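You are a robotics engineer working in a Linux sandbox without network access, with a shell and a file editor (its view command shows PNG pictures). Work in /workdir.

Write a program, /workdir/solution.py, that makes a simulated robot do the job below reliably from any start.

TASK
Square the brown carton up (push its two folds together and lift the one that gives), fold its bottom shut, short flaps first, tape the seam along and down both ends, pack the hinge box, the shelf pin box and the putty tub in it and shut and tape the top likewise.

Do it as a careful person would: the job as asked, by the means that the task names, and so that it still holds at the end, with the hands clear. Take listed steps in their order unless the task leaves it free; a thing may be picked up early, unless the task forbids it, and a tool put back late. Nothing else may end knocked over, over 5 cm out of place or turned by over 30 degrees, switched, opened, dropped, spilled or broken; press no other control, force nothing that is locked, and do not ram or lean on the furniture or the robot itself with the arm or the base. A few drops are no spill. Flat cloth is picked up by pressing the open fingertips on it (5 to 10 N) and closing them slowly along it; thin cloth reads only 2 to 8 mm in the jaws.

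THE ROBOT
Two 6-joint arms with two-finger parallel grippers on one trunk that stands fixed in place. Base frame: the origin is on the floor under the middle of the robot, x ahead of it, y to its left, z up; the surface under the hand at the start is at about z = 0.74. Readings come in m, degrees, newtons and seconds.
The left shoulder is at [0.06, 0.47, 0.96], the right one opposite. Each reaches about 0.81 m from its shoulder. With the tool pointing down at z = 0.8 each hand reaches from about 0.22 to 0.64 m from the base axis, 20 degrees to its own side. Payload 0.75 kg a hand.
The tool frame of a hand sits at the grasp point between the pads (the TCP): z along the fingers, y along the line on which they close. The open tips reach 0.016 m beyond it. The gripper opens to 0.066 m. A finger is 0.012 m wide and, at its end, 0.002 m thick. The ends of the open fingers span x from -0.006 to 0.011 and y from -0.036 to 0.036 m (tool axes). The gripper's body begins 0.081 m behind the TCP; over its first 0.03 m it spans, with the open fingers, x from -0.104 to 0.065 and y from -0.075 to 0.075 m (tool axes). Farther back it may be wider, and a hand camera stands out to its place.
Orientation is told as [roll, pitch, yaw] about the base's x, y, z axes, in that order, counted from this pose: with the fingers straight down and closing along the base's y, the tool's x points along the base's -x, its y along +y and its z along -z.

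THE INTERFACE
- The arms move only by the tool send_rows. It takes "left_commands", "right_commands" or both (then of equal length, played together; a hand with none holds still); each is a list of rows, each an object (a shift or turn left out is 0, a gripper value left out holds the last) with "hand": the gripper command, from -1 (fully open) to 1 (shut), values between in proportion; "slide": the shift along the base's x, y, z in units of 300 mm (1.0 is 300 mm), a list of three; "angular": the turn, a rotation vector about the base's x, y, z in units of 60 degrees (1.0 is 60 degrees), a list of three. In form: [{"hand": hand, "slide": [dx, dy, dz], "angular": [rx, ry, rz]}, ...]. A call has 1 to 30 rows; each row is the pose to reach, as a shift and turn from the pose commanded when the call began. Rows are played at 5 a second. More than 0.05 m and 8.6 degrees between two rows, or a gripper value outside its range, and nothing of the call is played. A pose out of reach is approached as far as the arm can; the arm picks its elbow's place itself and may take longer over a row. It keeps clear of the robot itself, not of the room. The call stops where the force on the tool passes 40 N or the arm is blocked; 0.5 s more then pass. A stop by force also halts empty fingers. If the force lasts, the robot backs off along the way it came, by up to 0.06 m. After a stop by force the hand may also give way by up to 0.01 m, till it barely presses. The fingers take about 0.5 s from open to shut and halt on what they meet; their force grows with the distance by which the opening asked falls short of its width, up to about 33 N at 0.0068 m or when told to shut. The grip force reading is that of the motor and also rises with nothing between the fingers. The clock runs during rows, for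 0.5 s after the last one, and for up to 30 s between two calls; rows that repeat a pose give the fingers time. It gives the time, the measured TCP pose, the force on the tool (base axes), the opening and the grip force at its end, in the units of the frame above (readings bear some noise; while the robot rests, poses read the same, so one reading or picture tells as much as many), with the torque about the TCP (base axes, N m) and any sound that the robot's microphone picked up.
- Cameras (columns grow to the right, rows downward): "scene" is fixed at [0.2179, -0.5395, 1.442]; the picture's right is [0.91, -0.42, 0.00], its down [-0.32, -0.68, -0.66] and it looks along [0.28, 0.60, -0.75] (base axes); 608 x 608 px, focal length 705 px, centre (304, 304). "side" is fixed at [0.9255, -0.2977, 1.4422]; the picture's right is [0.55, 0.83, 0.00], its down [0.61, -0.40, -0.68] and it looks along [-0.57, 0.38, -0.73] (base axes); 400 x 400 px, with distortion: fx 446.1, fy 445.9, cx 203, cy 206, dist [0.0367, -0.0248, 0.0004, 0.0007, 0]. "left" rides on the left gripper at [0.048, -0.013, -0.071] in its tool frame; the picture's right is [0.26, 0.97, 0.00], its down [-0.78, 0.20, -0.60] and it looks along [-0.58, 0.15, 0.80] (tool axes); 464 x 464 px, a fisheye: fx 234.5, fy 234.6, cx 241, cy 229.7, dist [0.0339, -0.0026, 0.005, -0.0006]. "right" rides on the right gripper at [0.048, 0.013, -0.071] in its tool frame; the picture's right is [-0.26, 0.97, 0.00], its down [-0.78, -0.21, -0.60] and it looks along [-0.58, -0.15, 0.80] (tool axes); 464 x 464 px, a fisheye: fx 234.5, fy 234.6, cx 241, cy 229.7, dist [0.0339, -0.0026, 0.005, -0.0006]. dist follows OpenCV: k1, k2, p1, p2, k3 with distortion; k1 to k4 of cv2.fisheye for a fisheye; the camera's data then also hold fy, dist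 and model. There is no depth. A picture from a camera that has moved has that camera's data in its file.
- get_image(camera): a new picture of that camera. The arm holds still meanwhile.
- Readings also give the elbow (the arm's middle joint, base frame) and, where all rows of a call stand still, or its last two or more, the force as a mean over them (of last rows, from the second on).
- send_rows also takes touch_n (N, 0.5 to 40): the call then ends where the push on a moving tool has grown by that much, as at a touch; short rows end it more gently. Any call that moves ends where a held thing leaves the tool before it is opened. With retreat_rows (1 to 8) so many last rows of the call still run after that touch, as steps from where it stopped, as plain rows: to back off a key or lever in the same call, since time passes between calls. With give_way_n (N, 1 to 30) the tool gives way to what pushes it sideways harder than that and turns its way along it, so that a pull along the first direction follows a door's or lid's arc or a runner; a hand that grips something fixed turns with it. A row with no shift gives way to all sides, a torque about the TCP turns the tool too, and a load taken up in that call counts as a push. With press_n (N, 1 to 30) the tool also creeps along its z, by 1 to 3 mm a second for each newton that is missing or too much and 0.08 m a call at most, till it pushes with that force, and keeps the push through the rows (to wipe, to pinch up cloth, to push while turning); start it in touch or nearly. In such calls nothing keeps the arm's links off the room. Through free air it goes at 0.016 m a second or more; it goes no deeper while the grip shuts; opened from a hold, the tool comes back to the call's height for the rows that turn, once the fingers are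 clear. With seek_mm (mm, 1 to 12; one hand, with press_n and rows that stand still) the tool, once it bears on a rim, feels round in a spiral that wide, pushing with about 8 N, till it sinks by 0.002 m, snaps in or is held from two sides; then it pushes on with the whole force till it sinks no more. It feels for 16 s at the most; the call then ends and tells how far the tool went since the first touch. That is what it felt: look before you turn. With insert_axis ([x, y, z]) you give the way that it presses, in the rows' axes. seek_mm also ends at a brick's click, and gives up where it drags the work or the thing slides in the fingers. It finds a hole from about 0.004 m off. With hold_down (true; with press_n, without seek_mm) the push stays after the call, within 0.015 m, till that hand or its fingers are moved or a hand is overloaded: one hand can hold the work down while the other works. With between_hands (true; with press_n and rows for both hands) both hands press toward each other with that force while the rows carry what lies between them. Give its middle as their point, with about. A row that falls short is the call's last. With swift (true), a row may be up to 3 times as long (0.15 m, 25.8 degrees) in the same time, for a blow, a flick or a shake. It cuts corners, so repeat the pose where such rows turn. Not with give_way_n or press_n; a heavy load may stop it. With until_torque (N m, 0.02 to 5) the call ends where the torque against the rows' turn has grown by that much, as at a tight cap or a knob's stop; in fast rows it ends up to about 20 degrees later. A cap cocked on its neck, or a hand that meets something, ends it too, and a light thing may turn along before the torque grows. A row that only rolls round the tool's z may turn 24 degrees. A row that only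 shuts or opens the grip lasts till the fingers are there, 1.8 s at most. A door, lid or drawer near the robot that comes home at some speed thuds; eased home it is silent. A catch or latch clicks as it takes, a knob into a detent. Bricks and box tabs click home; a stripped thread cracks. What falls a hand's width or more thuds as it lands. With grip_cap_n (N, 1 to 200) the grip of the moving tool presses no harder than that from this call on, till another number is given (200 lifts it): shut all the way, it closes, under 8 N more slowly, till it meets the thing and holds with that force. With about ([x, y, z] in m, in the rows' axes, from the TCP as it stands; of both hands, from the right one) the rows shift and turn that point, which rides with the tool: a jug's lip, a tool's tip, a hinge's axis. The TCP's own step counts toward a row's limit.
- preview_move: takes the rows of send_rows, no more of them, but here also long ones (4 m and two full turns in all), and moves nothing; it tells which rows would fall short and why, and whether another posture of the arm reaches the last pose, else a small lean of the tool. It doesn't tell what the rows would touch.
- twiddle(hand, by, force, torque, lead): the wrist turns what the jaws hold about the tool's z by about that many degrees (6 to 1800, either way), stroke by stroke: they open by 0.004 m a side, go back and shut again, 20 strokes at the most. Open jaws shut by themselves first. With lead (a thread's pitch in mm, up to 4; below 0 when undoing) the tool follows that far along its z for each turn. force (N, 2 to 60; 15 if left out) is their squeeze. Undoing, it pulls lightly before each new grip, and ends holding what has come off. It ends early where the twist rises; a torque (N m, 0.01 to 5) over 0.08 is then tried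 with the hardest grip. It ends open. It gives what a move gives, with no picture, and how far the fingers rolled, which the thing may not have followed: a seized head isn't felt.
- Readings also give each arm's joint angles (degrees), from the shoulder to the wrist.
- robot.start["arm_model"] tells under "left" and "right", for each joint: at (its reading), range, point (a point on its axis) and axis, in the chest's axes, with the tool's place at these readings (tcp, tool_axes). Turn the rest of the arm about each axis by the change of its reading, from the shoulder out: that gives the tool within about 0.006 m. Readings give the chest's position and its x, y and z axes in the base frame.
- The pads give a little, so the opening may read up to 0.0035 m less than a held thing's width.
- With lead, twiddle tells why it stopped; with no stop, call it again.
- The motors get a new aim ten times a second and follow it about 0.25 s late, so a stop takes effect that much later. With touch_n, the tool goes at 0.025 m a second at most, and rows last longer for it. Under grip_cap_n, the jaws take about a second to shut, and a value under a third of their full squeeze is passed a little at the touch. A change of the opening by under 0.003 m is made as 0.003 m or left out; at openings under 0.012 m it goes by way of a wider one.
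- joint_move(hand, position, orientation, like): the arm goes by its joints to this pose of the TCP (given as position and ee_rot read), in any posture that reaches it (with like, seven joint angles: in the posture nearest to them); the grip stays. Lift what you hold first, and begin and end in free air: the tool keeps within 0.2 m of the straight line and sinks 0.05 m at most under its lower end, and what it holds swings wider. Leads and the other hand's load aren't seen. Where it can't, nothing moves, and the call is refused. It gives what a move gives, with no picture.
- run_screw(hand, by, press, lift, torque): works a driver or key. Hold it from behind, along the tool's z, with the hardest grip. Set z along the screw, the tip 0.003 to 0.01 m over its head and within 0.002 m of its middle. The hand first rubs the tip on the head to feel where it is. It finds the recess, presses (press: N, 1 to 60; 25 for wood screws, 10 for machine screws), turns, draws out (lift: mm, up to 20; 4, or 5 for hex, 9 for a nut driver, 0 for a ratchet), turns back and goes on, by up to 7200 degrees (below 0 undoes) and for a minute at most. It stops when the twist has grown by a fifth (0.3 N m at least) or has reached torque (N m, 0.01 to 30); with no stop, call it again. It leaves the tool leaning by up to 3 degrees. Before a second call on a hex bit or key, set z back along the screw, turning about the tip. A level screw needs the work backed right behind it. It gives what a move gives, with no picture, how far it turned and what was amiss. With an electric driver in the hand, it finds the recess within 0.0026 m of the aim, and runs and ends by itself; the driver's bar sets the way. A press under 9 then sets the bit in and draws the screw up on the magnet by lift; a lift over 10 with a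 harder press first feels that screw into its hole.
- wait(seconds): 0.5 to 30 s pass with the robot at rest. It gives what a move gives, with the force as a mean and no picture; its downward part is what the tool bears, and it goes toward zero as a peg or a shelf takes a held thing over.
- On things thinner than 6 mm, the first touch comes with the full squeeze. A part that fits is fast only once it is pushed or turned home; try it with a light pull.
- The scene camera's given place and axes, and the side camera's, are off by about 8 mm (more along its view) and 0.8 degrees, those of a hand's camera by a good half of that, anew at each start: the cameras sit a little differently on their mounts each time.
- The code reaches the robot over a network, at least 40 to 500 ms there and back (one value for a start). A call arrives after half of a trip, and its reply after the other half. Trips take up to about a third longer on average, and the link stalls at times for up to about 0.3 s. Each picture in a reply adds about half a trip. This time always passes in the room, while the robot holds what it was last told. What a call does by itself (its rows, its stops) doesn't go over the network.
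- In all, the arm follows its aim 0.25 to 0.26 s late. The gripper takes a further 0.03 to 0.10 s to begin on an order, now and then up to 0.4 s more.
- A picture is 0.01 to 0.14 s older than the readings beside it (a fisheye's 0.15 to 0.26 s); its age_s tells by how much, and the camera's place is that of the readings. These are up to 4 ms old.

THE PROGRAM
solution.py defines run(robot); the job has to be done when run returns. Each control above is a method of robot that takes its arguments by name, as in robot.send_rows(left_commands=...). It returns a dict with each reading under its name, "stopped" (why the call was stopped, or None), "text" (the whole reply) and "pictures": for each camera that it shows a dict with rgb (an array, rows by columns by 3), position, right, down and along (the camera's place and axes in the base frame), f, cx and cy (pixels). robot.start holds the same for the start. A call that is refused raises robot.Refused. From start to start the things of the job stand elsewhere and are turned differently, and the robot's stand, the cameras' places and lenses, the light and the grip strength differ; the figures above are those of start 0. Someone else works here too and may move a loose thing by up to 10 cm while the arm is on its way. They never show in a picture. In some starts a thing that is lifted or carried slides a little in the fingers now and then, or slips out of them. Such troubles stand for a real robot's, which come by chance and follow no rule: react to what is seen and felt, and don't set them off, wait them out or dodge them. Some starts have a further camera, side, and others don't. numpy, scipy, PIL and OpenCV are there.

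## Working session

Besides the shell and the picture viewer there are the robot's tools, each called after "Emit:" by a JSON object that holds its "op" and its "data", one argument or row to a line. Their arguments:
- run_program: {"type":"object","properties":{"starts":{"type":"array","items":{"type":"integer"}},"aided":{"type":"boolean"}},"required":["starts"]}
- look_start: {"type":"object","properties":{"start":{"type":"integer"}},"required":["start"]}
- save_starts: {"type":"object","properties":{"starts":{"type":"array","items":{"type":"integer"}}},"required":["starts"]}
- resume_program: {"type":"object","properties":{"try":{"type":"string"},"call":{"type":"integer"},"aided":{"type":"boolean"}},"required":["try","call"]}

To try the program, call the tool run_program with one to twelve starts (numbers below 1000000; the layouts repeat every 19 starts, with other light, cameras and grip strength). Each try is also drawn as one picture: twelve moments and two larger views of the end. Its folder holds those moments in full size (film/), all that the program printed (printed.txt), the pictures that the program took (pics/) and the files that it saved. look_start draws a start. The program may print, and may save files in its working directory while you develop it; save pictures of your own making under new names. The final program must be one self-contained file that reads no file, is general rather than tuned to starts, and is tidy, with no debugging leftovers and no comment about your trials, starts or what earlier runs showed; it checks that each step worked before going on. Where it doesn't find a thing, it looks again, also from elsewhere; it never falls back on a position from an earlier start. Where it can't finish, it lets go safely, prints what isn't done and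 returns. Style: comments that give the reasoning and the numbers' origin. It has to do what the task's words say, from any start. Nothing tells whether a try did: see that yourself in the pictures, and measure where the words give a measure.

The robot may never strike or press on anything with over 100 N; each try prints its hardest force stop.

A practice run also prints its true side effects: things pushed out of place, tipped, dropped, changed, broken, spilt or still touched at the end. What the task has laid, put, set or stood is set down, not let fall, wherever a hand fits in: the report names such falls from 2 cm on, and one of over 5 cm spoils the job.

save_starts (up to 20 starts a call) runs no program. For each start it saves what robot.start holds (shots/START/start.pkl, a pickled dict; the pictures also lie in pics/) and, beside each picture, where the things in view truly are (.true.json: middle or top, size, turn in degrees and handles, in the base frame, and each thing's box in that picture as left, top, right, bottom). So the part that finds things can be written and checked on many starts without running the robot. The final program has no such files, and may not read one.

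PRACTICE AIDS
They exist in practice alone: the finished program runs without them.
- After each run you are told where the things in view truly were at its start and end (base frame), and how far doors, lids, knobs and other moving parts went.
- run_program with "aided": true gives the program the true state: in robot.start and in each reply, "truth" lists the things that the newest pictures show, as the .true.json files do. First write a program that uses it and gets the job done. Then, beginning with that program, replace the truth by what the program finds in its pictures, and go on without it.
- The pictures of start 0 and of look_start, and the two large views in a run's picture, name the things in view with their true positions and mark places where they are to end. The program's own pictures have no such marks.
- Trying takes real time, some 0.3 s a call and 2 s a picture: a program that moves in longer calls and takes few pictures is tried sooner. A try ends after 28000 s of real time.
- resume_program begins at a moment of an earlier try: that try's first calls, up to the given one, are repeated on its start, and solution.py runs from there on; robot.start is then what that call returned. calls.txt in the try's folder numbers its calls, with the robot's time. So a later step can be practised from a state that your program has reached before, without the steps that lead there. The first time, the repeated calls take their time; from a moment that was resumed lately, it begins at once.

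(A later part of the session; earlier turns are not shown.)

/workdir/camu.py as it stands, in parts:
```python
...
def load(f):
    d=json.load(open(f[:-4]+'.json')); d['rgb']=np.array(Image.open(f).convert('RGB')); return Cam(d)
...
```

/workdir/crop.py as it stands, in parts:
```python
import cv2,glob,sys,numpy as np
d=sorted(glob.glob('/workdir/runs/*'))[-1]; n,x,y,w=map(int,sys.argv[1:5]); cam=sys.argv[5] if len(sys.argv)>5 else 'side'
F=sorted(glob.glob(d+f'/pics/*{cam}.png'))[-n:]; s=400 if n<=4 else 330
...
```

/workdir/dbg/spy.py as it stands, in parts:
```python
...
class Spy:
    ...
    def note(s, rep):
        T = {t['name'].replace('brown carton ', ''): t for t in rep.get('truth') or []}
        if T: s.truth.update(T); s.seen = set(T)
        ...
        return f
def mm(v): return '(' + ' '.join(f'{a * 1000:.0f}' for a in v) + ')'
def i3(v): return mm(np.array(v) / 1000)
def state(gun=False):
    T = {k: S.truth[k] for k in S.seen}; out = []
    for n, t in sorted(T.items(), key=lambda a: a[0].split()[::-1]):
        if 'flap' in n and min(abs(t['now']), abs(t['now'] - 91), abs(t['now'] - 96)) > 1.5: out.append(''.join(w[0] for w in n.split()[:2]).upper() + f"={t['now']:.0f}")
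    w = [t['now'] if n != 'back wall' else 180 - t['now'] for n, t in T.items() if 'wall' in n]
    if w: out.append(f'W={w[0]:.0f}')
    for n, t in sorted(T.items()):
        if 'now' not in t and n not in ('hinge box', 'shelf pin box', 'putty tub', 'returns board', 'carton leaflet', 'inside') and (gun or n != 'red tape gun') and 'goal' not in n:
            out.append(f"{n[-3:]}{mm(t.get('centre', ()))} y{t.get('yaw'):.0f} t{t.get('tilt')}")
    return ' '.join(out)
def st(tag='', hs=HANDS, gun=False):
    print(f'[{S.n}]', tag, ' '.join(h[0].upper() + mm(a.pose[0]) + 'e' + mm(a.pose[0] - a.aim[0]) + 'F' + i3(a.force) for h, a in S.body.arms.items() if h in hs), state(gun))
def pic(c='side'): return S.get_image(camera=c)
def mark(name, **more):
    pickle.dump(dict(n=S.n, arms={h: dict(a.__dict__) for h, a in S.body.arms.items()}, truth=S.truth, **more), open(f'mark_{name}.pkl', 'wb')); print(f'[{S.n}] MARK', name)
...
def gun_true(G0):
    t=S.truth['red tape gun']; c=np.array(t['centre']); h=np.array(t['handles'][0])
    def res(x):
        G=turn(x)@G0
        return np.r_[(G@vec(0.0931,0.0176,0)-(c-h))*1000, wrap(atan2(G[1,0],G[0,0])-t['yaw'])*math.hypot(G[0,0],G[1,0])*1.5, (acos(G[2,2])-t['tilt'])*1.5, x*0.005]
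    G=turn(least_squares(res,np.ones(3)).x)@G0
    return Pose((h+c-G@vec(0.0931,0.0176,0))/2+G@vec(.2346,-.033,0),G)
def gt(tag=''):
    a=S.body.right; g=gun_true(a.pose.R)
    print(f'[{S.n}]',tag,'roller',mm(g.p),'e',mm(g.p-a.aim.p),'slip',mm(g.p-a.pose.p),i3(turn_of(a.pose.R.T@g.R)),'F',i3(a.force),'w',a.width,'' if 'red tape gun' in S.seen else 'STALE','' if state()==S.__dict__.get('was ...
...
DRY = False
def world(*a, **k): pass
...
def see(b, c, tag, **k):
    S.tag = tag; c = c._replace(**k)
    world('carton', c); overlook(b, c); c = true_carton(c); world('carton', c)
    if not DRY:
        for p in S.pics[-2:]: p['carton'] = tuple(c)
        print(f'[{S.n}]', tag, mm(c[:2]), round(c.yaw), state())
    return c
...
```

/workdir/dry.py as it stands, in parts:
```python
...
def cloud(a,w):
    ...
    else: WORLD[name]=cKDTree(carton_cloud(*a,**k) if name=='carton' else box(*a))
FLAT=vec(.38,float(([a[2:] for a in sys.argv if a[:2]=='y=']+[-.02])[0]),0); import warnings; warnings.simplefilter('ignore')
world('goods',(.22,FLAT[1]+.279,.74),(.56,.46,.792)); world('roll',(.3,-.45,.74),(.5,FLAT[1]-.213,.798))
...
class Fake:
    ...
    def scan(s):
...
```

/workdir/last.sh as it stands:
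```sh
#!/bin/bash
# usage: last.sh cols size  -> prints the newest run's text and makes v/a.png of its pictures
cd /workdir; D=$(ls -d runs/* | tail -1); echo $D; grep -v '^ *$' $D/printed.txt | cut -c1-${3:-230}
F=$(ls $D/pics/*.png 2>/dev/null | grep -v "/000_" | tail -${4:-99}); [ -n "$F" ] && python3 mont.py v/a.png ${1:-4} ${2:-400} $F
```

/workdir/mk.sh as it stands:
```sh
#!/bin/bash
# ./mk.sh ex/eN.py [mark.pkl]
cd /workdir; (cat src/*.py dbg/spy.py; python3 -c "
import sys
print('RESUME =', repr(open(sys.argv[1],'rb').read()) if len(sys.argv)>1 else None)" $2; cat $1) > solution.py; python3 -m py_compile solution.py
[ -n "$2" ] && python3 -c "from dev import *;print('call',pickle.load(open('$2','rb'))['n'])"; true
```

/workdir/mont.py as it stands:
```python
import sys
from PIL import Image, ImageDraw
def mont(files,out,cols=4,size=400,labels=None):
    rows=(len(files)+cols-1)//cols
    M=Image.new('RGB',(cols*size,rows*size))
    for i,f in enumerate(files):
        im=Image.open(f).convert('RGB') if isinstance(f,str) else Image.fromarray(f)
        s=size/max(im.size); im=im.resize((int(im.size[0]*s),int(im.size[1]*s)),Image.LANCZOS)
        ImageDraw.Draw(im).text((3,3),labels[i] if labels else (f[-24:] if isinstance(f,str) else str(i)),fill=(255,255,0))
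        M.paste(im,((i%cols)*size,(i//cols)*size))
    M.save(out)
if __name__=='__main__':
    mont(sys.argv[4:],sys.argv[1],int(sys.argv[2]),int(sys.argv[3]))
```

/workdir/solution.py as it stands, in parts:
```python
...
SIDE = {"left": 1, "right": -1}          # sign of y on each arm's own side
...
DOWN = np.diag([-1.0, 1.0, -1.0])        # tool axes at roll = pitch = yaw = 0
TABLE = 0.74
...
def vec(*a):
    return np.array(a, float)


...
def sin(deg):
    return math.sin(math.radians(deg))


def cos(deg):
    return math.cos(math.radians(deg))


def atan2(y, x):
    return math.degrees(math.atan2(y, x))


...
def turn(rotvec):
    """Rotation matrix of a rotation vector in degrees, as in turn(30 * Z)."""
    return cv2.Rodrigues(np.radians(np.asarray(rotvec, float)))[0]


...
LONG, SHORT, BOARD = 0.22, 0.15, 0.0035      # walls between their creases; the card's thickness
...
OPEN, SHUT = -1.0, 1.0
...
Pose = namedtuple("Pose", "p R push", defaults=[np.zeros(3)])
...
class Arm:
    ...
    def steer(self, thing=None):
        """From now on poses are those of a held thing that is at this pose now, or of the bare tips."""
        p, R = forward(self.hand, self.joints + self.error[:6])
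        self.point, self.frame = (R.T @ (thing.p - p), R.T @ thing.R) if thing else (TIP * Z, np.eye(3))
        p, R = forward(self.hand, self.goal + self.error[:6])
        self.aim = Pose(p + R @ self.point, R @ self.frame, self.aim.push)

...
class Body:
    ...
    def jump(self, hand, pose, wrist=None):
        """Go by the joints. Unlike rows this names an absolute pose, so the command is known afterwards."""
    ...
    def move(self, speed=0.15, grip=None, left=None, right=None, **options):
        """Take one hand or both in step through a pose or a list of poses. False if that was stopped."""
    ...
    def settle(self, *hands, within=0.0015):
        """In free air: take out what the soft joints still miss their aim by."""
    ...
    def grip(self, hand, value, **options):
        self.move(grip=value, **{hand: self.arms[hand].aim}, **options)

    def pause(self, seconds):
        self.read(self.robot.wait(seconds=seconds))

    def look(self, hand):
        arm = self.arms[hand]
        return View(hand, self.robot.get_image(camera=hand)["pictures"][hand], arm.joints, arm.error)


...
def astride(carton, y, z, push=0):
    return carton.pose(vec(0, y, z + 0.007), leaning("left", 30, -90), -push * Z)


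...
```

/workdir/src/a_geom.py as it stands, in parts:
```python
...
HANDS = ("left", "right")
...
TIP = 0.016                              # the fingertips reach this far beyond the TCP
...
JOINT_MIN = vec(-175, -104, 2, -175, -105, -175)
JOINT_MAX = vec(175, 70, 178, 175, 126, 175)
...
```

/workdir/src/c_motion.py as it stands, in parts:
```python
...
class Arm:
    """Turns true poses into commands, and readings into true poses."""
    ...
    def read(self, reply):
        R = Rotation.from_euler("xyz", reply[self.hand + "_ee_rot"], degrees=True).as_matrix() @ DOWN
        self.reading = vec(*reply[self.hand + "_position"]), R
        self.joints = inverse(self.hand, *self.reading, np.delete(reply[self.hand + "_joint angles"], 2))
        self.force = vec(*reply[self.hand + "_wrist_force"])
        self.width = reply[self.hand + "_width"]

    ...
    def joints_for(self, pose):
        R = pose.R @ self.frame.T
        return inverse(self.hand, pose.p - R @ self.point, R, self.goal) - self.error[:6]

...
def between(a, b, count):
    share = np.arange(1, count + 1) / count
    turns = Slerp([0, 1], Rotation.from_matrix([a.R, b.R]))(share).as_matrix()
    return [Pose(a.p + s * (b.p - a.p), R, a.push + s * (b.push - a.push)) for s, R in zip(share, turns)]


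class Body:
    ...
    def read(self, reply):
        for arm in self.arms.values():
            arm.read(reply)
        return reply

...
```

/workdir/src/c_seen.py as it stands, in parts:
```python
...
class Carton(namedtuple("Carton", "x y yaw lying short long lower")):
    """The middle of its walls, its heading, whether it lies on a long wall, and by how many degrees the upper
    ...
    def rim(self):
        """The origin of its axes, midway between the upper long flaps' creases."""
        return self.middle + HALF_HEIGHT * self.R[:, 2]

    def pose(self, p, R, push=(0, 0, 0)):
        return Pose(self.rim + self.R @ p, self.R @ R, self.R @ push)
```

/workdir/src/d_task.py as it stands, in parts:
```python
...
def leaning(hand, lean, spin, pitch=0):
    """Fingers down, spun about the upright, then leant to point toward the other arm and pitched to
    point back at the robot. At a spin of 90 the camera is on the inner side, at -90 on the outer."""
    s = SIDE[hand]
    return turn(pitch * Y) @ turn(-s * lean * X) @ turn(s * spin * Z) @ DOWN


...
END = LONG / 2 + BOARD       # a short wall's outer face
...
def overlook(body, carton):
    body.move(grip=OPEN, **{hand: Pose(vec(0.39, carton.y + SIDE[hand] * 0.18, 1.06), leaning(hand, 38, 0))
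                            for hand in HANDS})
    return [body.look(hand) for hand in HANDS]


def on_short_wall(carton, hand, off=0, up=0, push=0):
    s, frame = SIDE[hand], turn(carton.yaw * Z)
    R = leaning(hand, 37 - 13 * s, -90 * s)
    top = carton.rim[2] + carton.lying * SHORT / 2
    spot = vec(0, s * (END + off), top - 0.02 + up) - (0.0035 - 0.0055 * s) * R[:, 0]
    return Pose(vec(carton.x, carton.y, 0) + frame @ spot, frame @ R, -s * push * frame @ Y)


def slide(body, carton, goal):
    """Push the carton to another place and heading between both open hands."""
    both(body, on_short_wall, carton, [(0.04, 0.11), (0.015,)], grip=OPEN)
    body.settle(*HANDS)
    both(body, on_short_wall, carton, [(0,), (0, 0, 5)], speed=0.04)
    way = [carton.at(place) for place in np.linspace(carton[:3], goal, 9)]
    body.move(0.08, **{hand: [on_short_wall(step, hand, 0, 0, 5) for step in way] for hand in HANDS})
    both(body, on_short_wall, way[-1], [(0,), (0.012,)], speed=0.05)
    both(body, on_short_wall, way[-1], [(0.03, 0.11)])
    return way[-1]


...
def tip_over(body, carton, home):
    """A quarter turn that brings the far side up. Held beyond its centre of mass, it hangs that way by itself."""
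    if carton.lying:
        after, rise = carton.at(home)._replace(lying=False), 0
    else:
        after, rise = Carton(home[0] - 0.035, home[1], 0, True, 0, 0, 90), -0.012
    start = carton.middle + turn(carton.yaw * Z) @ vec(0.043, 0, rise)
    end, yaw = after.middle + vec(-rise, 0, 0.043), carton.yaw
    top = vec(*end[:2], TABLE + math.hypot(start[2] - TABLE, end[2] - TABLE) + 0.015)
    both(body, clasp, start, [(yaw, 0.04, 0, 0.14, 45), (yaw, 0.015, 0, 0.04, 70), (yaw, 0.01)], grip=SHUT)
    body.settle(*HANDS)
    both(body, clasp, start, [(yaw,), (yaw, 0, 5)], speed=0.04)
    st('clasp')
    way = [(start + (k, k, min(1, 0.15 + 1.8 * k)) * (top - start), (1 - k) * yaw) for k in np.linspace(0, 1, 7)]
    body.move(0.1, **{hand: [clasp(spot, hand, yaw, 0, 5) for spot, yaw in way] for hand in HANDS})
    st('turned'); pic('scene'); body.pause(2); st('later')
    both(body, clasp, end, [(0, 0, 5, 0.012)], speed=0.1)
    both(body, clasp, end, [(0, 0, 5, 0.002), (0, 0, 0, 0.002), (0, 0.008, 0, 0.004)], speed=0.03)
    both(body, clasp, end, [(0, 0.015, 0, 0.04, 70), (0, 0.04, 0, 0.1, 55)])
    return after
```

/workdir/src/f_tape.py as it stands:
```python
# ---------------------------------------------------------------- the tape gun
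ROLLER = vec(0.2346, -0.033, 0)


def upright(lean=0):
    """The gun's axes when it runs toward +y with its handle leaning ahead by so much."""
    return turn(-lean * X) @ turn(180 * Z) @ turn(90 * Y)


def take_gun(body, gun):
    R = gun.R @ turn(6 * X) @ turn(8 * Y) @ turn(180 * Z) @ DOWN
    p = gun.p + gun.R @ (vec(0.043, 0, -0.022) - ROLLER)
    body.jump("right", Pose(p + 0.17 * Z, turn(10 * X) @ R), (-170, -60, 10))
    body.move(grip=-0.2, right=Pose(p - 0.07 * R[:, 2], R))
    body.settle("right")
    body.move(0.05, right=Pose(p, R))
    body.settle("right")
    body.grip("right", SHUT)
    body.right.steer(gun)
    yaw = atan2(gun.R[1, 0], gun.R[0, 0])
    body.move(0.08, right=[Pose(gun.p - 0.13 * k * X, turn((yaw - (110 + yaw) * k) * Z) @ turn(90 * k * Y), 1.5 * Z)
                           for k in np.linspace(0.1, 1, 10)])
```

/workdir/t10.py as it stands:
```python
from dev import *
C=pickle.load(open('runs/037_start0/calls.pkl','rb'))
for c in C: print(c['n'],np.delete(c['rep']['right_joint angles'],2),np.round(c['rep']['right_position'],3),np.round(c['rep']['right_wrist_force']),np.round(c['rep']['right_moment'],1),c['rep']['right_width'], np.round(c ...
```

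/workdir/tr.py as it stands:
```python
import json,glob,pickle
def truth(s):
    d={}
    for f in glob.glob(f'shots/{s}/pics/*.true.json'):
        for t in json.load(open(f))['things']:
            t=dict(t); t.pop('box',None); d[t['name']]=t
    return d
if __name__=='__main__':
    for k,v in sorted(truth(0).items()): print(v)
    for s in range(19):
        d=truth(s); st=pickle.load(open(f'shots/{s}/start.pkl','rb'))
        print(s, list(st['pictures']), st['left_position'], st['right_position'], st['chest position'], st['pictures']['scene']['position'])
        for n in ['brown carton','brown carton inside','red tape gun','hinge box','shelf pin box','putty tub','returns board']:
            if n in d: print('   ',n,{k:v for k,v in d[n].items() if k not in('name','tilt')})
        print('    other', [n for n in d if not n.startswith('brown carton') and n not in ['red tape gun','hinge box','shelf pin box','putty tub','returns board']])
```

View /workdir/v/a.png

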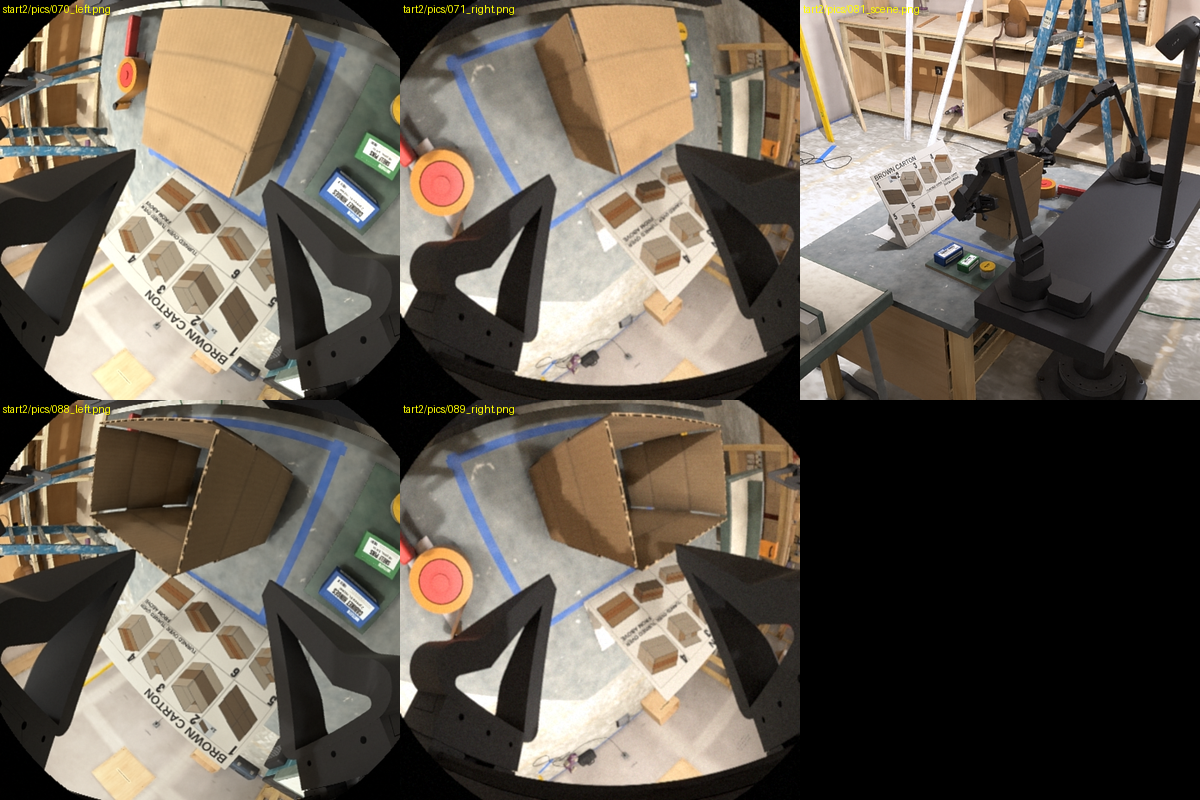

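```bash
cd /workdir && cat > calls.py <<'E'
from dev import *
D=sorted(glob.glob('/workdir/runs/'+sys.argv[1]+'*'))[-1]; lo,hi=map(int,sys.argv[2:4]); keys=sys.argv[4:]
def mm(v): return '(' + ' '.join(f'{a * 1000:.0f}' for a in v) + ')'
for c in pickle.load(open(D+'/calls.pkl','rb')):
    if lo<=c['n']<=hi:
        r=c['rep']; T={t['name'].replace('brown carton ',''):t for t in r.get('truth') or []}; o=[]
        for h in HANDS:
            a=Arm(h); a.__dict__.update(c['arms'][h]); a.read(r); o.append(h[0].upper()+mm(a.pose.p)+'e'+mm(a.pose.p-a.aim.p)+'F'+mm(a.force/1000)+f'w{a.width*1000:.0f}')
        print(c['n'],*o,*[k[:9]+'='+(f"{t['now']:.0f}" if 'now' in t else mm(t['centre'])+f"y{t['yaw']:.0f}t{t['tilt']}") for k,t in sorted(T.items()) if any(q in k for q in keys)],r.get('heard') or '',r.get('stopped') or '')
E
python3 calls.py 046 45 54 'brown carton' 'left wall'
```

```text
45 L(376 254 873)e(1 1 1)F(0 0 2)w66 R(370 -12 865)e(-1 -1 -2)F(-3 -3 2)w66 left wall=90  
46 L(376 254 873)e(1 0 1)F(1 -1 1)w66 R(372 -11 866)e(2 1 -0)F(0 0 2)w66 left wall=90  
47 L(376 254 873)e(0 0 1)F(2 -0 2)w66 R(370 -11 865)e(-0 0 -2)F(0 -0 0)w66 left wall=90  
48 L(376 254 873)e(0 0 0)F(1 -1 2)w66 R(368 -12 864)e(-3 -0 -3)F(1 2 -3)w66 left wall=90  
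49 L(376 254 873)e(0 0 0)F(1 -1 2)w66 R(369 -10 866)e(-1 1 -0)F(2 2 -3)w66 left wall=90  
50 L(376 238 873)e(1 -0 0)F(-3 6 0)w66 R(371 5 870)e(0 2 3)F(-4 -7 1)w66 left wall=90  
51 L(371 184 875)e(1 -1 2)F(-4 6 1)w66 R(368 -48 866)e(-2 2 -1)F(5 2 -4)w66 left wall=103  
52 L(369 197 873)e(-1 -0 0)F(5 -3 -2)w66 R(371 -61 868)e(1 0 1)F(6 4 -3)w66 left wall=98  
53 L(370 218 983)e(0 2 0)F(1 -0 -3)w66 R(371 -79 975)e(1 -0 -2)F(0 1 -3)w66 left wall=90  
54 L(388 250 1061)e(-2 -0 1)F(2 -1 -1)w66 R(390 -111 1058)e(0 -1 -2)F(1 0 -4)w66 left wall=90  
```

```bash
cd /workdir && python3 - <<'E'
s=open('/workdir/src/d_task.py').read()
a=s.index('def on_short_wall'); b=s.index('def slide')
s=s[:a]+'''def on_short_wall(carton, hand, off=0, up=0, push=0):
    """Both open fingertips side by side. A lying carton is pushed low down, or it would shear."""
    s, frame = SIDE[hand], turn(carton.yaw * Z)
    camera_out = carton.lying or hand == "left"
    R = leaning(hand, 24, -90) if camera_out else leaning(hand, 50, 90)
    z = TABLE + 0.04 if carton.lying else carton.rim[2] - 0.02
    spot = vec(0, s * (END + off), z + up) - (-0.002 if camera_out else 0.009) * R[:, 0]
    return Pose(vec(carton.x, carton.y, 0) + frame @ spot, frame @ R, -s * push * frame @ Y)


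'''+s[b:]
s=s.replace("st('turned'); pic('scene'); body.pause(2); st('later')","st('turned')").replace("    st('clasp')\n","")
s=s.replace('vec(0.39, carton.y + SIDE[hand] * 0.18, 1.06), leaning(hand, 38, 0))','vec(0.39, carton.y + SIDE[hand] * 0.19, 1.07), leaning(hand, 38, 0, 6))')
open('/workdir/src/d_task.py','w').write(s)
open('/workdir/src/f_tape.py','w').write('''# ---------------------------------------------------------------- taping
def upright(lean=0):
    """The gun's axes when it runs toward +y with its handle leaning ahead by so much."""
    return turn(-lean * X) @ turn(180 * Z) @ turn(90 * Y)


def standing_up(gun):
    """The gun from lying to standing on its roller. The table bears it, or it would pivot in the jaws."""
    yaw = atan2(gun.R[1, 0], gun.R[0, 0])
    return [Pose(vec(*(gun.p[:2] + k * (GUN_STANDS - gun.p[:2])), TABLE + 0.029 * cos(90 * k) + 0.018 * sin(90 * k)),
                 turn((yaw - (110 + yaw) * k) * Z) @ turn(90 * k * Y), min(1.5, 15 * k) * Z)
            for k in np.linspace(0, 1, 11)]


GUN_STANDS = vec(0.40, -0.34)


def take_gun(body, gun):
    R = gun.R @ turn(6 * X) @ turn(8 * Y) @ turn(180 * Z) @ DOWN
    p = gun.p + gun.R @ (vec(0.043, 0, -0.022) - ROLLER)
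    body.jump("right", Pose(p + 0.17 * Z, turn(10 * X) @ R), (-170, -60, 10))
    body.move(grip=-0.2, right=Pose(p - 0.07 * R[:, 2], R))
    body.settle("right")
    S.tag = 'pregun'; body.look("right")
    body.move(0.05, right=Pose(p, R))
    body.settle("right")
    body.grip("right", SHUT)
    body.right.steer(gun)
    body.move(0.08, right=standing_up(gun))


def lay_gun_down(body, place):
    way = standing_up(place)[::-1]
    body.move(0.08, right=[Pose(vec(0.44, -0.3, 0.86), way[0].R, 3 * Z), way[0]._replace(p=way[0].p + 0.03 * Z)])
    body.move(0.06, right=way)
    body.right.steer()
    body.grip("right", -0.2)
    p, R, _ = body.right.aim
    body.move(0.08, right=[Pose(p - 0.07 * R[:, 2], R), Pose(p + 0.17 * Z, turn(10 * X) @ R)])
    body.jump("right", Pose(vec(0.38, -0.25, 1.05), leaning("right", 20, 0)), (0, 80, 30))


def on_seam(carton, y, z, lean=0, ahead=0, down=0):
    """The roller's axle, z above the shut flaps. The gun weighs 3 N."""
    return carton.pose(vec(0, y, z + BOARD / 2), upright(lean), vec(0, ahead, 3 - down))


def beside_seam(carton, z, push=0):
    return carton.pose(vec(0.062, 0.04, z + 0.007), turn(-50 * Z) @ leaning("left", 45, 0), -push * Z)


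def tape(body, carton):
    def roll(*stations, speed=0.03):
        return body.move(speed, right=[on_seam(carton, *station) for station in stations])

    body.move(left=astride(carton, 0, 0.07))
    body.settle("left")
    body.move(0.04, left=[astride(carton, 0, 0.04), astride(carton, 0, 0.002, 14)])
    S.tag = 'astride'; body.look("left"); g('held', carton)
    roll((-0.15, -0.06, -35), speed=0.08)
    body.settle("right")
    roll((-0.126, -0.065, -35), (-0.126, -0.065, -35, 12))
    g('press', carton)
    roll((-0.126, -0.04, -35, 12, -2), (-0.126, 0.005, -35, 10, -2), (-0.126, 0.028, -25, 7, -2))
    g('corner', carton)
    roll((-0.103, 0.022, -15, 1, -1), (-0.103, 0.012, -5, 1, 10), (-0.05, 0.012, 0, 2, 10))
    g('in', carton)
    body.move(left=[astride(carton, 0, 0.012), astride(carton, 0.03, 0.052)])
    body.move(grip=SHUT, left=beside_seam(carton, 0.04))
    body.move(0.04, left=beside_seam(carton, 0, 15))
    roll((0.035, 0.012, 0, 2, 10), (0.10, 0.012, 26, 2, 10))
    g('edge', carton)
    roll((0.105, 0.012, 62, 0, 8))
    g('lean', carton)
    roll((0.115, 0.012, 62, 0, 8), (0.128, 0.008, 62, 0, 3), (0.127, -0.008, 62, -5, 1), (0.126, -0.02, 62, -10), (0.126, -0.04, 62, -10))
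    g('end', carton)
    roll((0.126, -0.04, 46, -10))
    g('cut', carton)
    roll((0.137, -0.04, 46), (0.137, 0.06, 46), speed=0.025)
    g('up', carton)
    roll((-0.16, 0.06), speed=0.05)
    body.move(grip=OPEN, left=[beside_seam(carton, 0), beside_seam(carton, 0.08)])


''')
s=open('/workdir/src/c_seen.py').read()
s+='''# ---------------------------------------------------------------- the tape gun
ROLLER = vec(0.2346, -0.033, 0)


'''
open('/workdir/src/c_seen.py','w').write(s)
E
cat >> dbg/spy.py <<'E'
def g(tag, c):
    if DRY: return
    a = S.body.right; t = gun_true(a.pose.R); G = c.R.T @ t.R; s = state()
    print(f'[{S.n}]', tag, mm(c.R.T @ (t.p - c.rim - .002 * Z)), round(atan2(-G[1, 0], -G[2, 0])), 'slip', mm(c.R.T @ (t.p - a.pose.p)), 'F', i3(c.R.T @ a.force), *S.heard, '' if 'red tape gun' in S.seen else 'STALE', '' if s == S.__dict__.get('was') else s); S.was = s; S.heard = []
def do_tape(b, c):
    b.move(right=Pose(vec(.43, -.32, 1.0), leaning('right', 5, 0))); S.tag = 'gun'; b.look('right')
    gun = Pose(vec(.515, FLAT[1] - .32, .769), turn(GYAW * Z)) if DRY else gun_true(np.eye(3)); world('roll')
    take_gun(b, gun); gt('stood'); S.tag = 'stood'; b.look('left'); b.look('right')
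    b.move(right=[Pose(vec(.44, -.3, .86), b.right.aim.R, 3 * Z), on_seam(c, -.19, .03)]); gt('shown'); S.tag = 'shown'; b.look('left')
    if not DRY: b.right.steer(gun_true(b.right.pose.R))
    world('carton', c, 90, 90); tape(b, c); mark('taped', c=c, gun=gun)
    lay_gun_down(b, gun); st('laid', (), True)
E
cat > ex/f17.py <<'E'
def main(b):
    home,c=M['home'],M['c']
    if DRY and 'top' in sys.argv: c=c._replace(lower=90)
    world('carton'); c=see(b,slide(b,c,(.36,-.03,40)),'swivel'); mark('swivel',home=home,c=c)
    do_tape(b,c); c=see(b,c,'taped',short=90,long=90); mark('done',home=home,c=c)
E
sed -i "s/^FLAT=vec/GYAW=float(([a[2:] for a in sys.argv if a[:2]=='g=']+[8])[0]); FLAT=vec/" dry.py
grep -n "P(" runs/038*/solution.py | tail -8 | cut -c1-200
./mk.sh ex/f17.py runs/045_start1/mark_roof.pkl && python3 dry.py y=.03;  python3 dry.py y=-.07 g=21 top;  python3 dry.py y=.0 g=-3 | head -5
```

```text
694:    b.move(right=P(.115,.012,0,0,62),speed=.03); g('out')
695:    b.move(right=P(.128,.003,0,0,62),speed=.03); g('round')
696:    b.move(right=P(.126,-.006,-5,0,62),speed=.03); g('round')
697:    for z in (-.01,-.025,-.04): b.move(right=P(.126,z,-10,0,62),speed=.03); g(z)
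700:        b.move(right=P(.126,-.04,-10,0,l),speed=.03); h=S.heard; g(l)
702:    b.move(right=[P(.14,-.04,0,0,l)],speed=.03); g('off')
704:        ok=b.move(right=[P(.14,z,0,0,35)],speed=.05); g('up')
706:    b.move(right=[P(-.15,.06,0,0,0)])
call 86
<98> take_gun:719 do_tape:882 R lim5 9
<102> take_gun:726 do_tape:882 Rgun/table 2, Rrail/carton 2, Rgun/carton 1
<103> take_gun:726 do_tape:882 Rgun/table 6
<112> roll:751 tape:759 Rgun/carton 2
<113> roll:751 tape:761 Rgun/carton 1
<114> roll:751 tape:763 Rgun/carton 1, hands:bracket 13
<115> tape:765 do_tape:885 hands:bracket 14
<118> roll:751 tape:768 Rgun/carton 1
<119> roll:751 tape:770 Rgun/carton 1
<120> roll:751 tape:772 Rgun/carton 1
<121> roll:751 tape:774 Rgun/carton 2
<122> roll:751 tape:776 Rgun/carton 2
<126> lay_gun_down:732 do_tape:886 Rgun/table 3, Rgun/carton 2, Rrail/carton 1
<127> lay_gun_down:732 do_tape:886 Rgun/table 2
<129> lay_gun_down:736 do_tape:886 R lim5 9

time 112 calls 133
<98> take_gun:719 do_tape:882 R lim5 3
<100> take_gun:722 do_tape:882 R lim5 3
<101> take_gun:724 do_tape:882 R lim5 4
<102> take_gun:726 do_tape:882 R lim5 4, Rgun/table 2
<103> take_gun:726 do_tape:882 Rgun/table 6
<112> roll:751 tape:759 Rgun/carton 2
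<113> roll:751 tape:761 Rgun/carton 1
<114> roll:751 tape:763 Rgun/carton 1, hands:bracket 13
<115> tape:765 do_tape:885 hands:bracket 14
<118> roll:751 tape:768 Rgun/carton 1
<119> roll:751 tape:770 Rgun/carton 1
<120> roll:751 tape:772 Rgun/carton 1, Rrail/plate -2, Rwrist/plate 10
<121> roll:751 tape:774 Rrail/plate 9, Rgun/carton 2
<122> roll:751 tape:776 Rgun/carton 2
<126> lay_gun_down:732 do_tape:886 Rgun/table 4
<127> lay_gun_down:732 do_tape:886 R lim5 4, Rgun/table 2
<128> lay_gun_down:734 do_tape:886 R lim5 4
<129> lay_gun_down:736 do_tape:886 R lim5 3

time 116 calls 133
<102> take_gun:726 do_tape:882 Rgun/table 2, Rrail/carton 5, Rgun/carton 2
<103> take_gun:726 do_tape:882 Rgun/table 6
<112> roll:751 tape:759 Rgun/carton 2
<113> roll:751 tape:761 Rgun/carton 1
<114> roll:751 tape:763 Rgun/carton 1, hands:bracket 13
```

```bash
cd /workdir && sed -i 's/turn((yaw - (110 + yaw) \* k) \* Z)/turn((yaw - (100 + yaw) * k**2) * Z)/' src/f_tape.py && ./mk.sh ex/f17.py runs/045_start1/mark_roof.pkl && python3 dry.py y=.03 -v | grep -i "gun:" ; cat > /tmp/scan.py <<'E'
import sys; sys.path.insert(0,'/workdir')
from dry import *
import dry
def run(c):
    a=Arm('right'); 
    R=turn(6*X)@turn(8*Y)@turn(180*Z)@DOWN; p=vec(.043,0,-.022)-ROLLER-TIP*R[:,2]
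    a.point,a.frame=-R.T@p,R.T; a.goal=vec(40,10,80,-90,-60,0); Q=[]; pl=1; tb=1
    W=[(-.19,.03,0),(-.15,-.06,-35),(-.126,-.065,-35),(-.126,.028,-25),(-.05,.012,0),(.035,.012,0),(.1,.012,26),(.105,.012,62),(.128,.008,62),(.126,-.062,62),(.137,-.06,46),(.137,.06,46)]
    W=[on_seam(c,*w) for w in W]
    for u,v in zip(W,W[1:]):
        for P in between(u,v,4):
            a.goal=a.joints_for(P); Q.append(a.goal); C=np.concatenate([v for k,v in cloud(a,.022).items()])
            pl=min(pl,np.maximum(C[:,0]-.17,C[:,2]-.83).min()); tb=min(tb,C[:,2].min()-TABLE)
    Q=np.array(Q); l=Arm('left'); l.goal=vec(40,0,90,0,80,30)
    L=np.array([l.joints_for(p) for p in (astride(c,0,.07),astride(c,0,0),beside_seam(c,0),on_short_wall(c,'left'))])
    print(c[:3],c.lower,'elbow',Q[:,2].min().round(),'q6',np.abs(Q[:,4]).min().round(),'lim',np.minimum(Q-JOINT_MIN,JOINT_MAX-Q).min().round(),'plate',round(pl*1000),'table',round(tb*1000),'L elbow',L[:,2].round(),np.minimum(L-JOINT_MIN,JOINT_MAX-L).min().round())
for low in (0,90):
    for pl in ((.36,-.03,40),(.38,-.03,40),(.38,-.04,40),(.38,-.05,35),(.39,-.04,45),(.36,-.05,30),(.40,-.04,40)): run(Carton(*pl,False,90,90,low))
E
python3 /tmp/scan.py
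```

```text
call 86
<97> take_gun:718 do_tape:882  R(23 -1 118 -158 -65 5)
<98> take_gun:719 do_tape:882 R lim5 9 R(27 14 120 -166 -51 11)
<100> take_gun:722 do_tape:882  R(28 24 123 -163 -38 9)
<101> take_gun:724 do_tape:882  R(28 24 123 -163 -38 9)
<102> take_gun:726 do_tape:882 R lim6 6, Rgun/table 2 R(-3 31 108 -96 -94 37)
<103> take_gun:726 do_tape:882 Rgun/table 6 R(-12 29 126 -79 -94 23)
(0.36, -0.03, 40) 0 elbow 71.0 q6 38.0 lim 20.0 plate 50 table 89 L elbow [ 71.  80.  92. 107.] 43.0
(0.38, -0.03, 40) 0 elbow 71.0 q6 38.0 lim 20.0 plate 50 table 89 L elbow [ 67.  77.  87. 105.] 41.0
(0.38, -0.04, 40) 0 elbow 75.0 q6 38.0 lim 22.0 plate 50 table 89 L elbow [ 64.  74.  86. 103.] 39.0
(0.38, -0.05, 35) 0 elbow 69.0 q6 39.0 lim 19.0 plate 50 table 89 L elbow [ 61.  71.  78. 101.] 38.0
(0.39, -0.04, 45) 0 elbow 83.0 q6 37.0 lim 26.0 plate 50 table 89 L elbow [ 61.  71.  88. 100.] 38.0
(0.36, -0.05, 30) 0 elbow 57.0 q6 41.0 lim 13.0 plate 50 table 89 L elbow [ 65.  75.  77. 104.] 37.0
(0.4, -0.04, 40) 0 elbow 74.0 q6 37.0 lim 22.0 plate 50 table 89 L elbow [ 60.  70.  81. 100.] 37.0
(0.36, -0.03, 40) 90 elbow 70.0 q6 53.0 lim 10.0 plate -24 table 14 L elbow [ 80.  86.  96. 112.] 37.0
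(0.38, -0.03, 40) 90 elbow 70.0 q6 51.0 lim 11.0 plate -24 table 14 L elbow [ 77.  82.  91. 109.] 36.0
(0.38, -0.04, 40) 90 elbow 74.0 q6 52.0 lim 12.0 plate -24 table 14 L elbow [ 74.  80.  89. 107.] 34.0
(0.38, -0.05, 35) 90 elbow 67.0 q6 54.0 lim 9.0 plate -24 table 14 L elbow [ 72.  77.  82. 106.] 31.0
(0.39, -0.04, 45) 90 elbow 83.0 q6 50.0 lim 16.0 plate -24 table 14 L elbow [ 72.  77.  92. 105.] 33.0
(0.36, -0.05, 30) 90 elbow 56.0 q6 57.0 lim 4.0 plate -24 table 14 L elbow [ 75.  81.  81. 108.] 31.0
(0.4, -0.04, 40) 90 elbow 74.0 q6 50.0 lim 12.0 plate -21 table 14 L elbow [ 70.  76.  85. 105.] 32.0
```

```bash
cd /workdir && python3 - <<'E'
s=open('/tmp/scan.py').read()
s=s.replace('(.105,.012,62),(.128,.008,62),(.126,-.062,62),(.137,-.06,46)','(.105,.012,L),(.128,.008,L),(.126,-.055,L),(.137,-.055,46)').replace('def run(c):','def run(c,L,al):').replace('turn(8*Y)','turn(al*Y)').replace("print(c[:3],c.lower,","print(c[:3],L0,al,'placard',round(pc*1000),").replace("pl=1;","pl=1; pc=1; L0=L;")
s=s.replace("tb=min(tb,","pc=min(pc,(.61+(C[:,2]-.74)*.3-C[:,0]).min()); tb=min(tb,")
s=s[:s.index('for low')]+'''
for pl in ((.40,-.04,40),(.42,-.04,38),(.42,-.05,35)):
  for L,al in ((62,0),(57,0),(57,8),(57,-8)): run(Carton(*pl,False,90,90,90),L,al)
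'''
open('/tmp/scan.py','w').write(s)
E
python3 /tmp/scan.py; python3 - <<'E'
import sys; sys.path.insert(0,'/workdir')
from tr import truth
print([ (s,truth(s)['carton leaflet']) for s in range(19) if 'carton leaflet' in truth(s)][:8])
E
grep -v '^ *$' runs/038*/printed.txt | cut -c1-110 | head -12;  grep -v '^ *$' runs/039*/printed.txt | cut -c1-110 | head -3
```

```text
(0.4, -0.04, 40) 62 0 placard 13 elbow 68.0 q6 38.0 lim 12.0 plate -10 table 14 L elbow [ 70.  76.  85. 105.] 32.0
(0.4, -0.04, 40) 57 0 placard 13 elbow 71.0 q6 38.0 lim 15.0 plate 5 table 14 L elbow [ 70.  76.  85. 105.] 32.0
(0.4, -0.04, 40) 57 8 placard 13 elbow 77.0 q6 50.0 lim 16.0 plate -4 table 14 L elbow [ 70.  76.  85. 105.] 32.0
(0.4, -0.04, 40) 57 -8 placard 13 elbow 64.0 q6 25.0 lim 13.0 plate 15 table 14 L elbow [ 70.  76.  85. 105.] 32.0
(0.42, -0.04, 38) 62 0 placard 0 elbow 63.0 q6 38.0 lim 9.0 plate -8 table 14 L elbow [ 66.  72.  77. 102.] 29.0
(0.42, -0.04, 38) 57 0 placard 0 elbow 66.0 q6 38.0 lim 13.0 plate 5 table 14 L elbow [ 66.  72.  77. 102.] 29.0
(0.42, -0.04, 38) 57 8 placard 0 elbow 72.0 q6 49.0 lim 14.0 plate 2 table 14 L elbow [ 66.  72.  77. 102.] 29.0
(0.42, -0.04, 38) 57 -8 placard 0 elbow 58.0 q6 25.0 lim 10.0 plate 15 table 14 L elbow [ 66.  72.  77. 102.] 29.0
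(0.42, -0.05, 35) 62 0 placard 13 elbow 60.0 q6 39.0 lim 8.0 plate -3 table 14 L elbow [ 63.  69.  71. 100.] 25.0
(0.42, -0.05, 35) 57 0 placard 13 elbow 63.0 q6 39.0 lim 11.0 plate 5 table 14 L elbow [ 63.  69.  71. 100.] 25.0
(0.42, -0.05, 35) 57 8 placard 13 elbow 70.0 q6 51.0 lim 12.0 plate 6 table 14 L elbow [ 63.  69.  71. 100.] 25.0
(0.42, -0.05, 35) 57 -8 placard 13 elbow 54.0 q6 26.0 lim 9.0 plate 15 table 14 L elbow [ 63.  69.  71. 100.] 25.0
[(14, {'name': 'carton leaflet', 'centre': [0.728, 0.154, 0.873], 'size': [0.42, 0.193, 0.265], 'yaw': -98.0, 'tilt': 0, 'foot_top_z': [0.74, 1.005]})]
[173] lean (-11 101 11) lean 65 slip (-8 0 -3) F (-3 -4 4) [] BT=3 W=88 carton(417 19 866) y131.0 t90
[174] out (-9 116 8) lean 62 slip (-8 1 -4) F (-5 -6 -1) [] 
[175] round (-8 131 -11) lean 60 slip (-6 3 -7) F (-5 -5 -3) [] 
[176] round (-5 127 -26) lean 59 slip (-8 4 -8) F (-1 -0 -1) [] BT=2 W=88 carton(418 19 866) y131.0 t90
[177] -0.01 (-8 126 -35) lean 56 slip (-14 9 -11) F (-2 4 -2) ['rip'] BT=2 W=88 carton(418 18 866) y131.0 t90
[178] -0.025 (-9 126 -48) lean 56 slip (-14 9 -11) F (-1 6 -2) ['rip'] 
[179] -0.04 (-9 125 -62) lean 56 slip (-15 8 -10) F (-0 6 -1) [] 
[179] MARK end
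[180] 55 (-12 126 -74) lean 48 slip (-15 14 -12) F (6 12 -7) [] 
[181] 48 (-11 130 -72) lean 41 slip (-16 18 -12) F (6 11 -9) ['snap'] BT=2 W=88 carton(419 18 866) y131.0 t90
[182] off (-19 161 -57) lean 42 slip (-15 15 -12) F (-6 -6 -2) [] 
[183] STOP stopped in row 3 (right hand): the force on the tool passed its limit at 40 N (the readings are fro
[180] 55 (-13 127 -75) lean 48 slip (-16 15 -13) F (-3 13 -7) [0.64, 0.57, 0.02] [-1.7  0.9  1.1  0.6 -0.5  3.
[181] 48 (-11 130 -72) lean 41 slip (-15 18 -12) F (-3 14 -7) [0.58, 0.38, 0.05] [-1.6  1.5  0.2  0.6 -0.5  1.
[182] off (-19 157 -56) lean 42 slip (-16 16 -12) F (-1 -8 -2) [0.34, 0.0, -0.1] [ 0.4  0.2 -0.1  0.3 -0.2  0.
```

```bash
cd /workdir && python3 - <<'E'
s=open('/workdir/src/f_tape.py').read()
s=s.replace('(100 + yaw) * k**2','(120 + yaw) * k**2')
a=s.index("    roll((0.105, 0.012, 62, 0, 8))"); b=s.index("    g('end'")
s=s[:a]+'''    roll((0.105, 0.012, 61, 0, 5))
    roll((0.115, 0.012, 61), (0.128, 0.003, 61), (0.126, -0.006, 61, -5), (0.126, -0.01, 61, -10))
    g('round', carton)
    roll((0.126, -0.02, 60, -10), (0.126, -0.04, 56, -10))
'''+s[b:]
open('/workdir/src/f_tape.py','w').write(s)
E
sed -i 's/(.36,-.03,40)/(.38,-.035,40)/' ex/f17.py; ./mk.sh ex/f17.py runs/045_start1/mark_roof.pkl && python3 dry.py y=.03 | grep -v 'Rgun/carton .$'
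```

```text
call 86
<91> both:575 slide:602 R elbow 40
<98> take_gun:719 do_tape:883 R lim5 9
<103> take_gun:726 do_tape:883 Rgun/table 6
<114> roll:751 tape:763 Rgun/carton 1, hands:bracket 13
<115> tape:765 do_tape:886 hands:bracket 14
<130> lay_gun_down:736 do_tape:887 R lim5 9

time 115 calls 134
```

Emit:
{"op": "resume_program", "data": {
  "try": "045_start1",
  "call": 86,
  "aided": true
}}

```text
start 1: the program ran to its end; ended at 322 s after 54 calls; force stops 0; side effects: return carton front bottom is still touched; picture: runs/047_start1/film.png
truly, at the start (base frame, m): hinge box middle [0.431, 0.383, 0.77], turned -88.0 degrees; brown carton inside top [0.425, -0.045, 0.818], turned 90.0 degrees; shelf pin box middle [0.341, 0.374, 0.767], turned -80.0 degrees; putty tub middle [0.256, 0.366, 0.772], turned -84.0 degrees; brown carton left wall middle [0.38, -0.08, 0.748], turned to 2.0 degrees (shut 90.0, open 0.0); brown carton left top flap middle [0.295, -0.08, 0.748], turned to 0.0 degrees (shut 90.0, open 0.0); brown carton front top flap middle [0.291, -0.045, 0.742], turned to 0.0 degrees (shut 90.0, open 0.0); brown carton left bottom flap middle [0.465, -0.08, 0.748], turned to 0.0 degrees (shut 90.0, open 0.0); brown carton front bottom flap middle [0.469, -0.045, 0.742], turned to 0.0 degrees (shut 90.0, open 0.0); brown carton back wall middle [0.38, 0.105, 0.751], turned to 178.0 degrees (shut 90.0, open 0.0); brown carton back top flap middle [0.291, 0.105, 0.751], turned to 0.0 degrees (shut 90.0, open 0.0); brown carton back bottom flap middle [0.469, 0.105, 0.751], turned to 0.0 degrees (shut 90.0, open 0.0); brown carton right wall middle [0.38, 0.14, 0.744], turned to 2.0 degrees (shut 90.0, open 0.0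); returns board middle [0.346, 0.375, 0.746], turned -84.0 degrees; brown carton right top flap middle [0.295, 0.14, 0.744], turned to -0.0 degrees (shut 90.0, open 0.0); red tape gun middle [0.398, -0.26, 0.769], turned 7.0 degrees
truly, at the end (base frame, m): brown carton middle [0.425, 0.189, 0.982], turned 142.0 degrees; hinge box middle [0.431, 0.383, 0.77], turned -88.0 degrees; brown carton inside top [0.377, 0.116, 1.0], turned 142.0 degrees; shelf pin box middle [0.341, 0.374, 0.767], turned -80.0 degrees; putty tub middle [0.256, 0.366, 0.772], turned -84.0 degrees; brown carton front bottom flap middle [0.404, 0.14, 1.016], turned to 90.2 degrees (shut 90.0, open 0.0); brown carton right bottom flap middle [0.324, 0.157, 1.03], turned to 89.9 degrees (shut 90.0, open 0.0); brown carton back bottom flap middle [0.352, 0.087, 0.994], turned to 90.2 degrees (shut 90.0, open 0.0); brown carton right wall middle [0.291, 0.2, 1.003], turned to 89.9 degrees (shut 90.0, open 0.0); brown carton left bottom flap middle [0.431, 0.073, 0.974], turned to 89.9 degrees (shut 90.0, open 0.0); brown carton back wall middle [0.321, 0.084, 0.939], turned to 90.1 degrees (shut 90.0, open 0.0); brown carton front top flap middle [0.416, 0.23, 0.904], turned to 0.3 degrees (shut 90.0, open 0.0); brown carton left wall middle [0.455, 0.073, 0.918], turned to 89.9 degrees (shut 90.0, open 0.0); brown carton right top flap middle [0.283, 0.24, 0.928], turned to -0.0 degrees (shut 90.0, open 0.0); brown carton back top flap middle [0.312, 0.125, 0.86], turned to -0.2 degrees (shut 90.0, open 0.0); brown carton left top flap middle [0.446, 0.112, 0.843], turned to 0.0 degrees (shut 90.0, open 0.0)
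truly, parts that move: brown carton left wall turns from 90 (shut) to 0 (open) degrees: 2 at the start, 2 to 133.9 on the way, 89.9 at the end; brown carton left top flap turns from 90 (shut) to 0 (open) degrees: 0 at the start, 0 to 0 on the way, 0 at the end; brown carton front top flap turns from 90 (shut) to 0 (open) degrees: 0 at the start, -0.9 to 5 on the way, 0.3 at the end; brown carton left bottom flap turns from 90 (shut) to 0 (open) degrees: 0 at the start, 0 to 101.1 on the way, 89.9 at the end; brown carton front bottom flap turns from 90 (shut) to 0 (open) degrees: 0 at the start, 0 to 90.3 on the way, 90.2 at the end; brown carton back wall turns from 90 (shut) to 0 (open) degrees: 178 at the start, 46.1 to 178 on the way, 90.1 at the end; brown carton back top flap turns from 90 (shut) to 0 (open) degrees: 0 at the start, -0.2 to 3.5 on the way, -0.2 at the end; brown carton back bottom flap turns from 90 (shut) to 0 (open) degrees: 0 at the start, 0 to 90.3 on the way, 90.2 at the end
```

```bash
cd /workdir && ./last.sh 5 330 170 10
```

```text
runs/047_start1
[95] swivel (383 -36) 40 BB=50 FB=50 LB=87 RB=87 W=90 ton(442 14 866) y130 t90
[95] MARK swivel
[105] stood roller (403 -330 756) e (3 10 -2) slip (5 10 -2) (1 3 1) F (2 0 -4) w 0.0218  BB=50 FB=50 LB=87 RB=87 W=90 ton(442 14 866) y130 t90
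[108] shown roller (510 -174 946) e (5 7 -4) slip (10 7 -2) (1 4 1) F (-5 -3 -4) w 0.0218  
[112] held (8 -187 26) 0 slip (-2 1 0) F (-4 1 -4)  W=90 ton(442 13 866) y130 t90
[118] press (6 -126 -84) -28 slip (8 -10 -10) F (5 -8 -7)  
[119] corner (18 -97 25) -26 slip (19 1 -3) F (2 -1 -10) rip  
[120] in (13 -34 12) -4 slip (15 6 -1) F (-3 -3 7) rip, rip  
[124] edge (-6 96 10) 29 slip (-3 1 -2) F (-4 -5 6) rip, rip, rip, rip  
[126] round (-14 128 -36) 53 slip (-23 18 -15) F (1 5 -2) rip  W=90 ton(443 12 866) y130 t90
[127] end (-19 128 -63) 48 slip (-25 21 -14) F (1 5 -2)  
[128] cut (-19 132 -67) 39 slip (-25 23 -10) F (6 10 -7) snap  
[129] up (-26 164 33) 40 slip (-24 21 -11) F (0 1 -8)  
[131] MARK taped
[137] laid  W=90 ton(454 51 925) y132 t106
[140] taped (373 136) 52 W=90 ton(425 189 982) y142 t106
[140] MARK done
```

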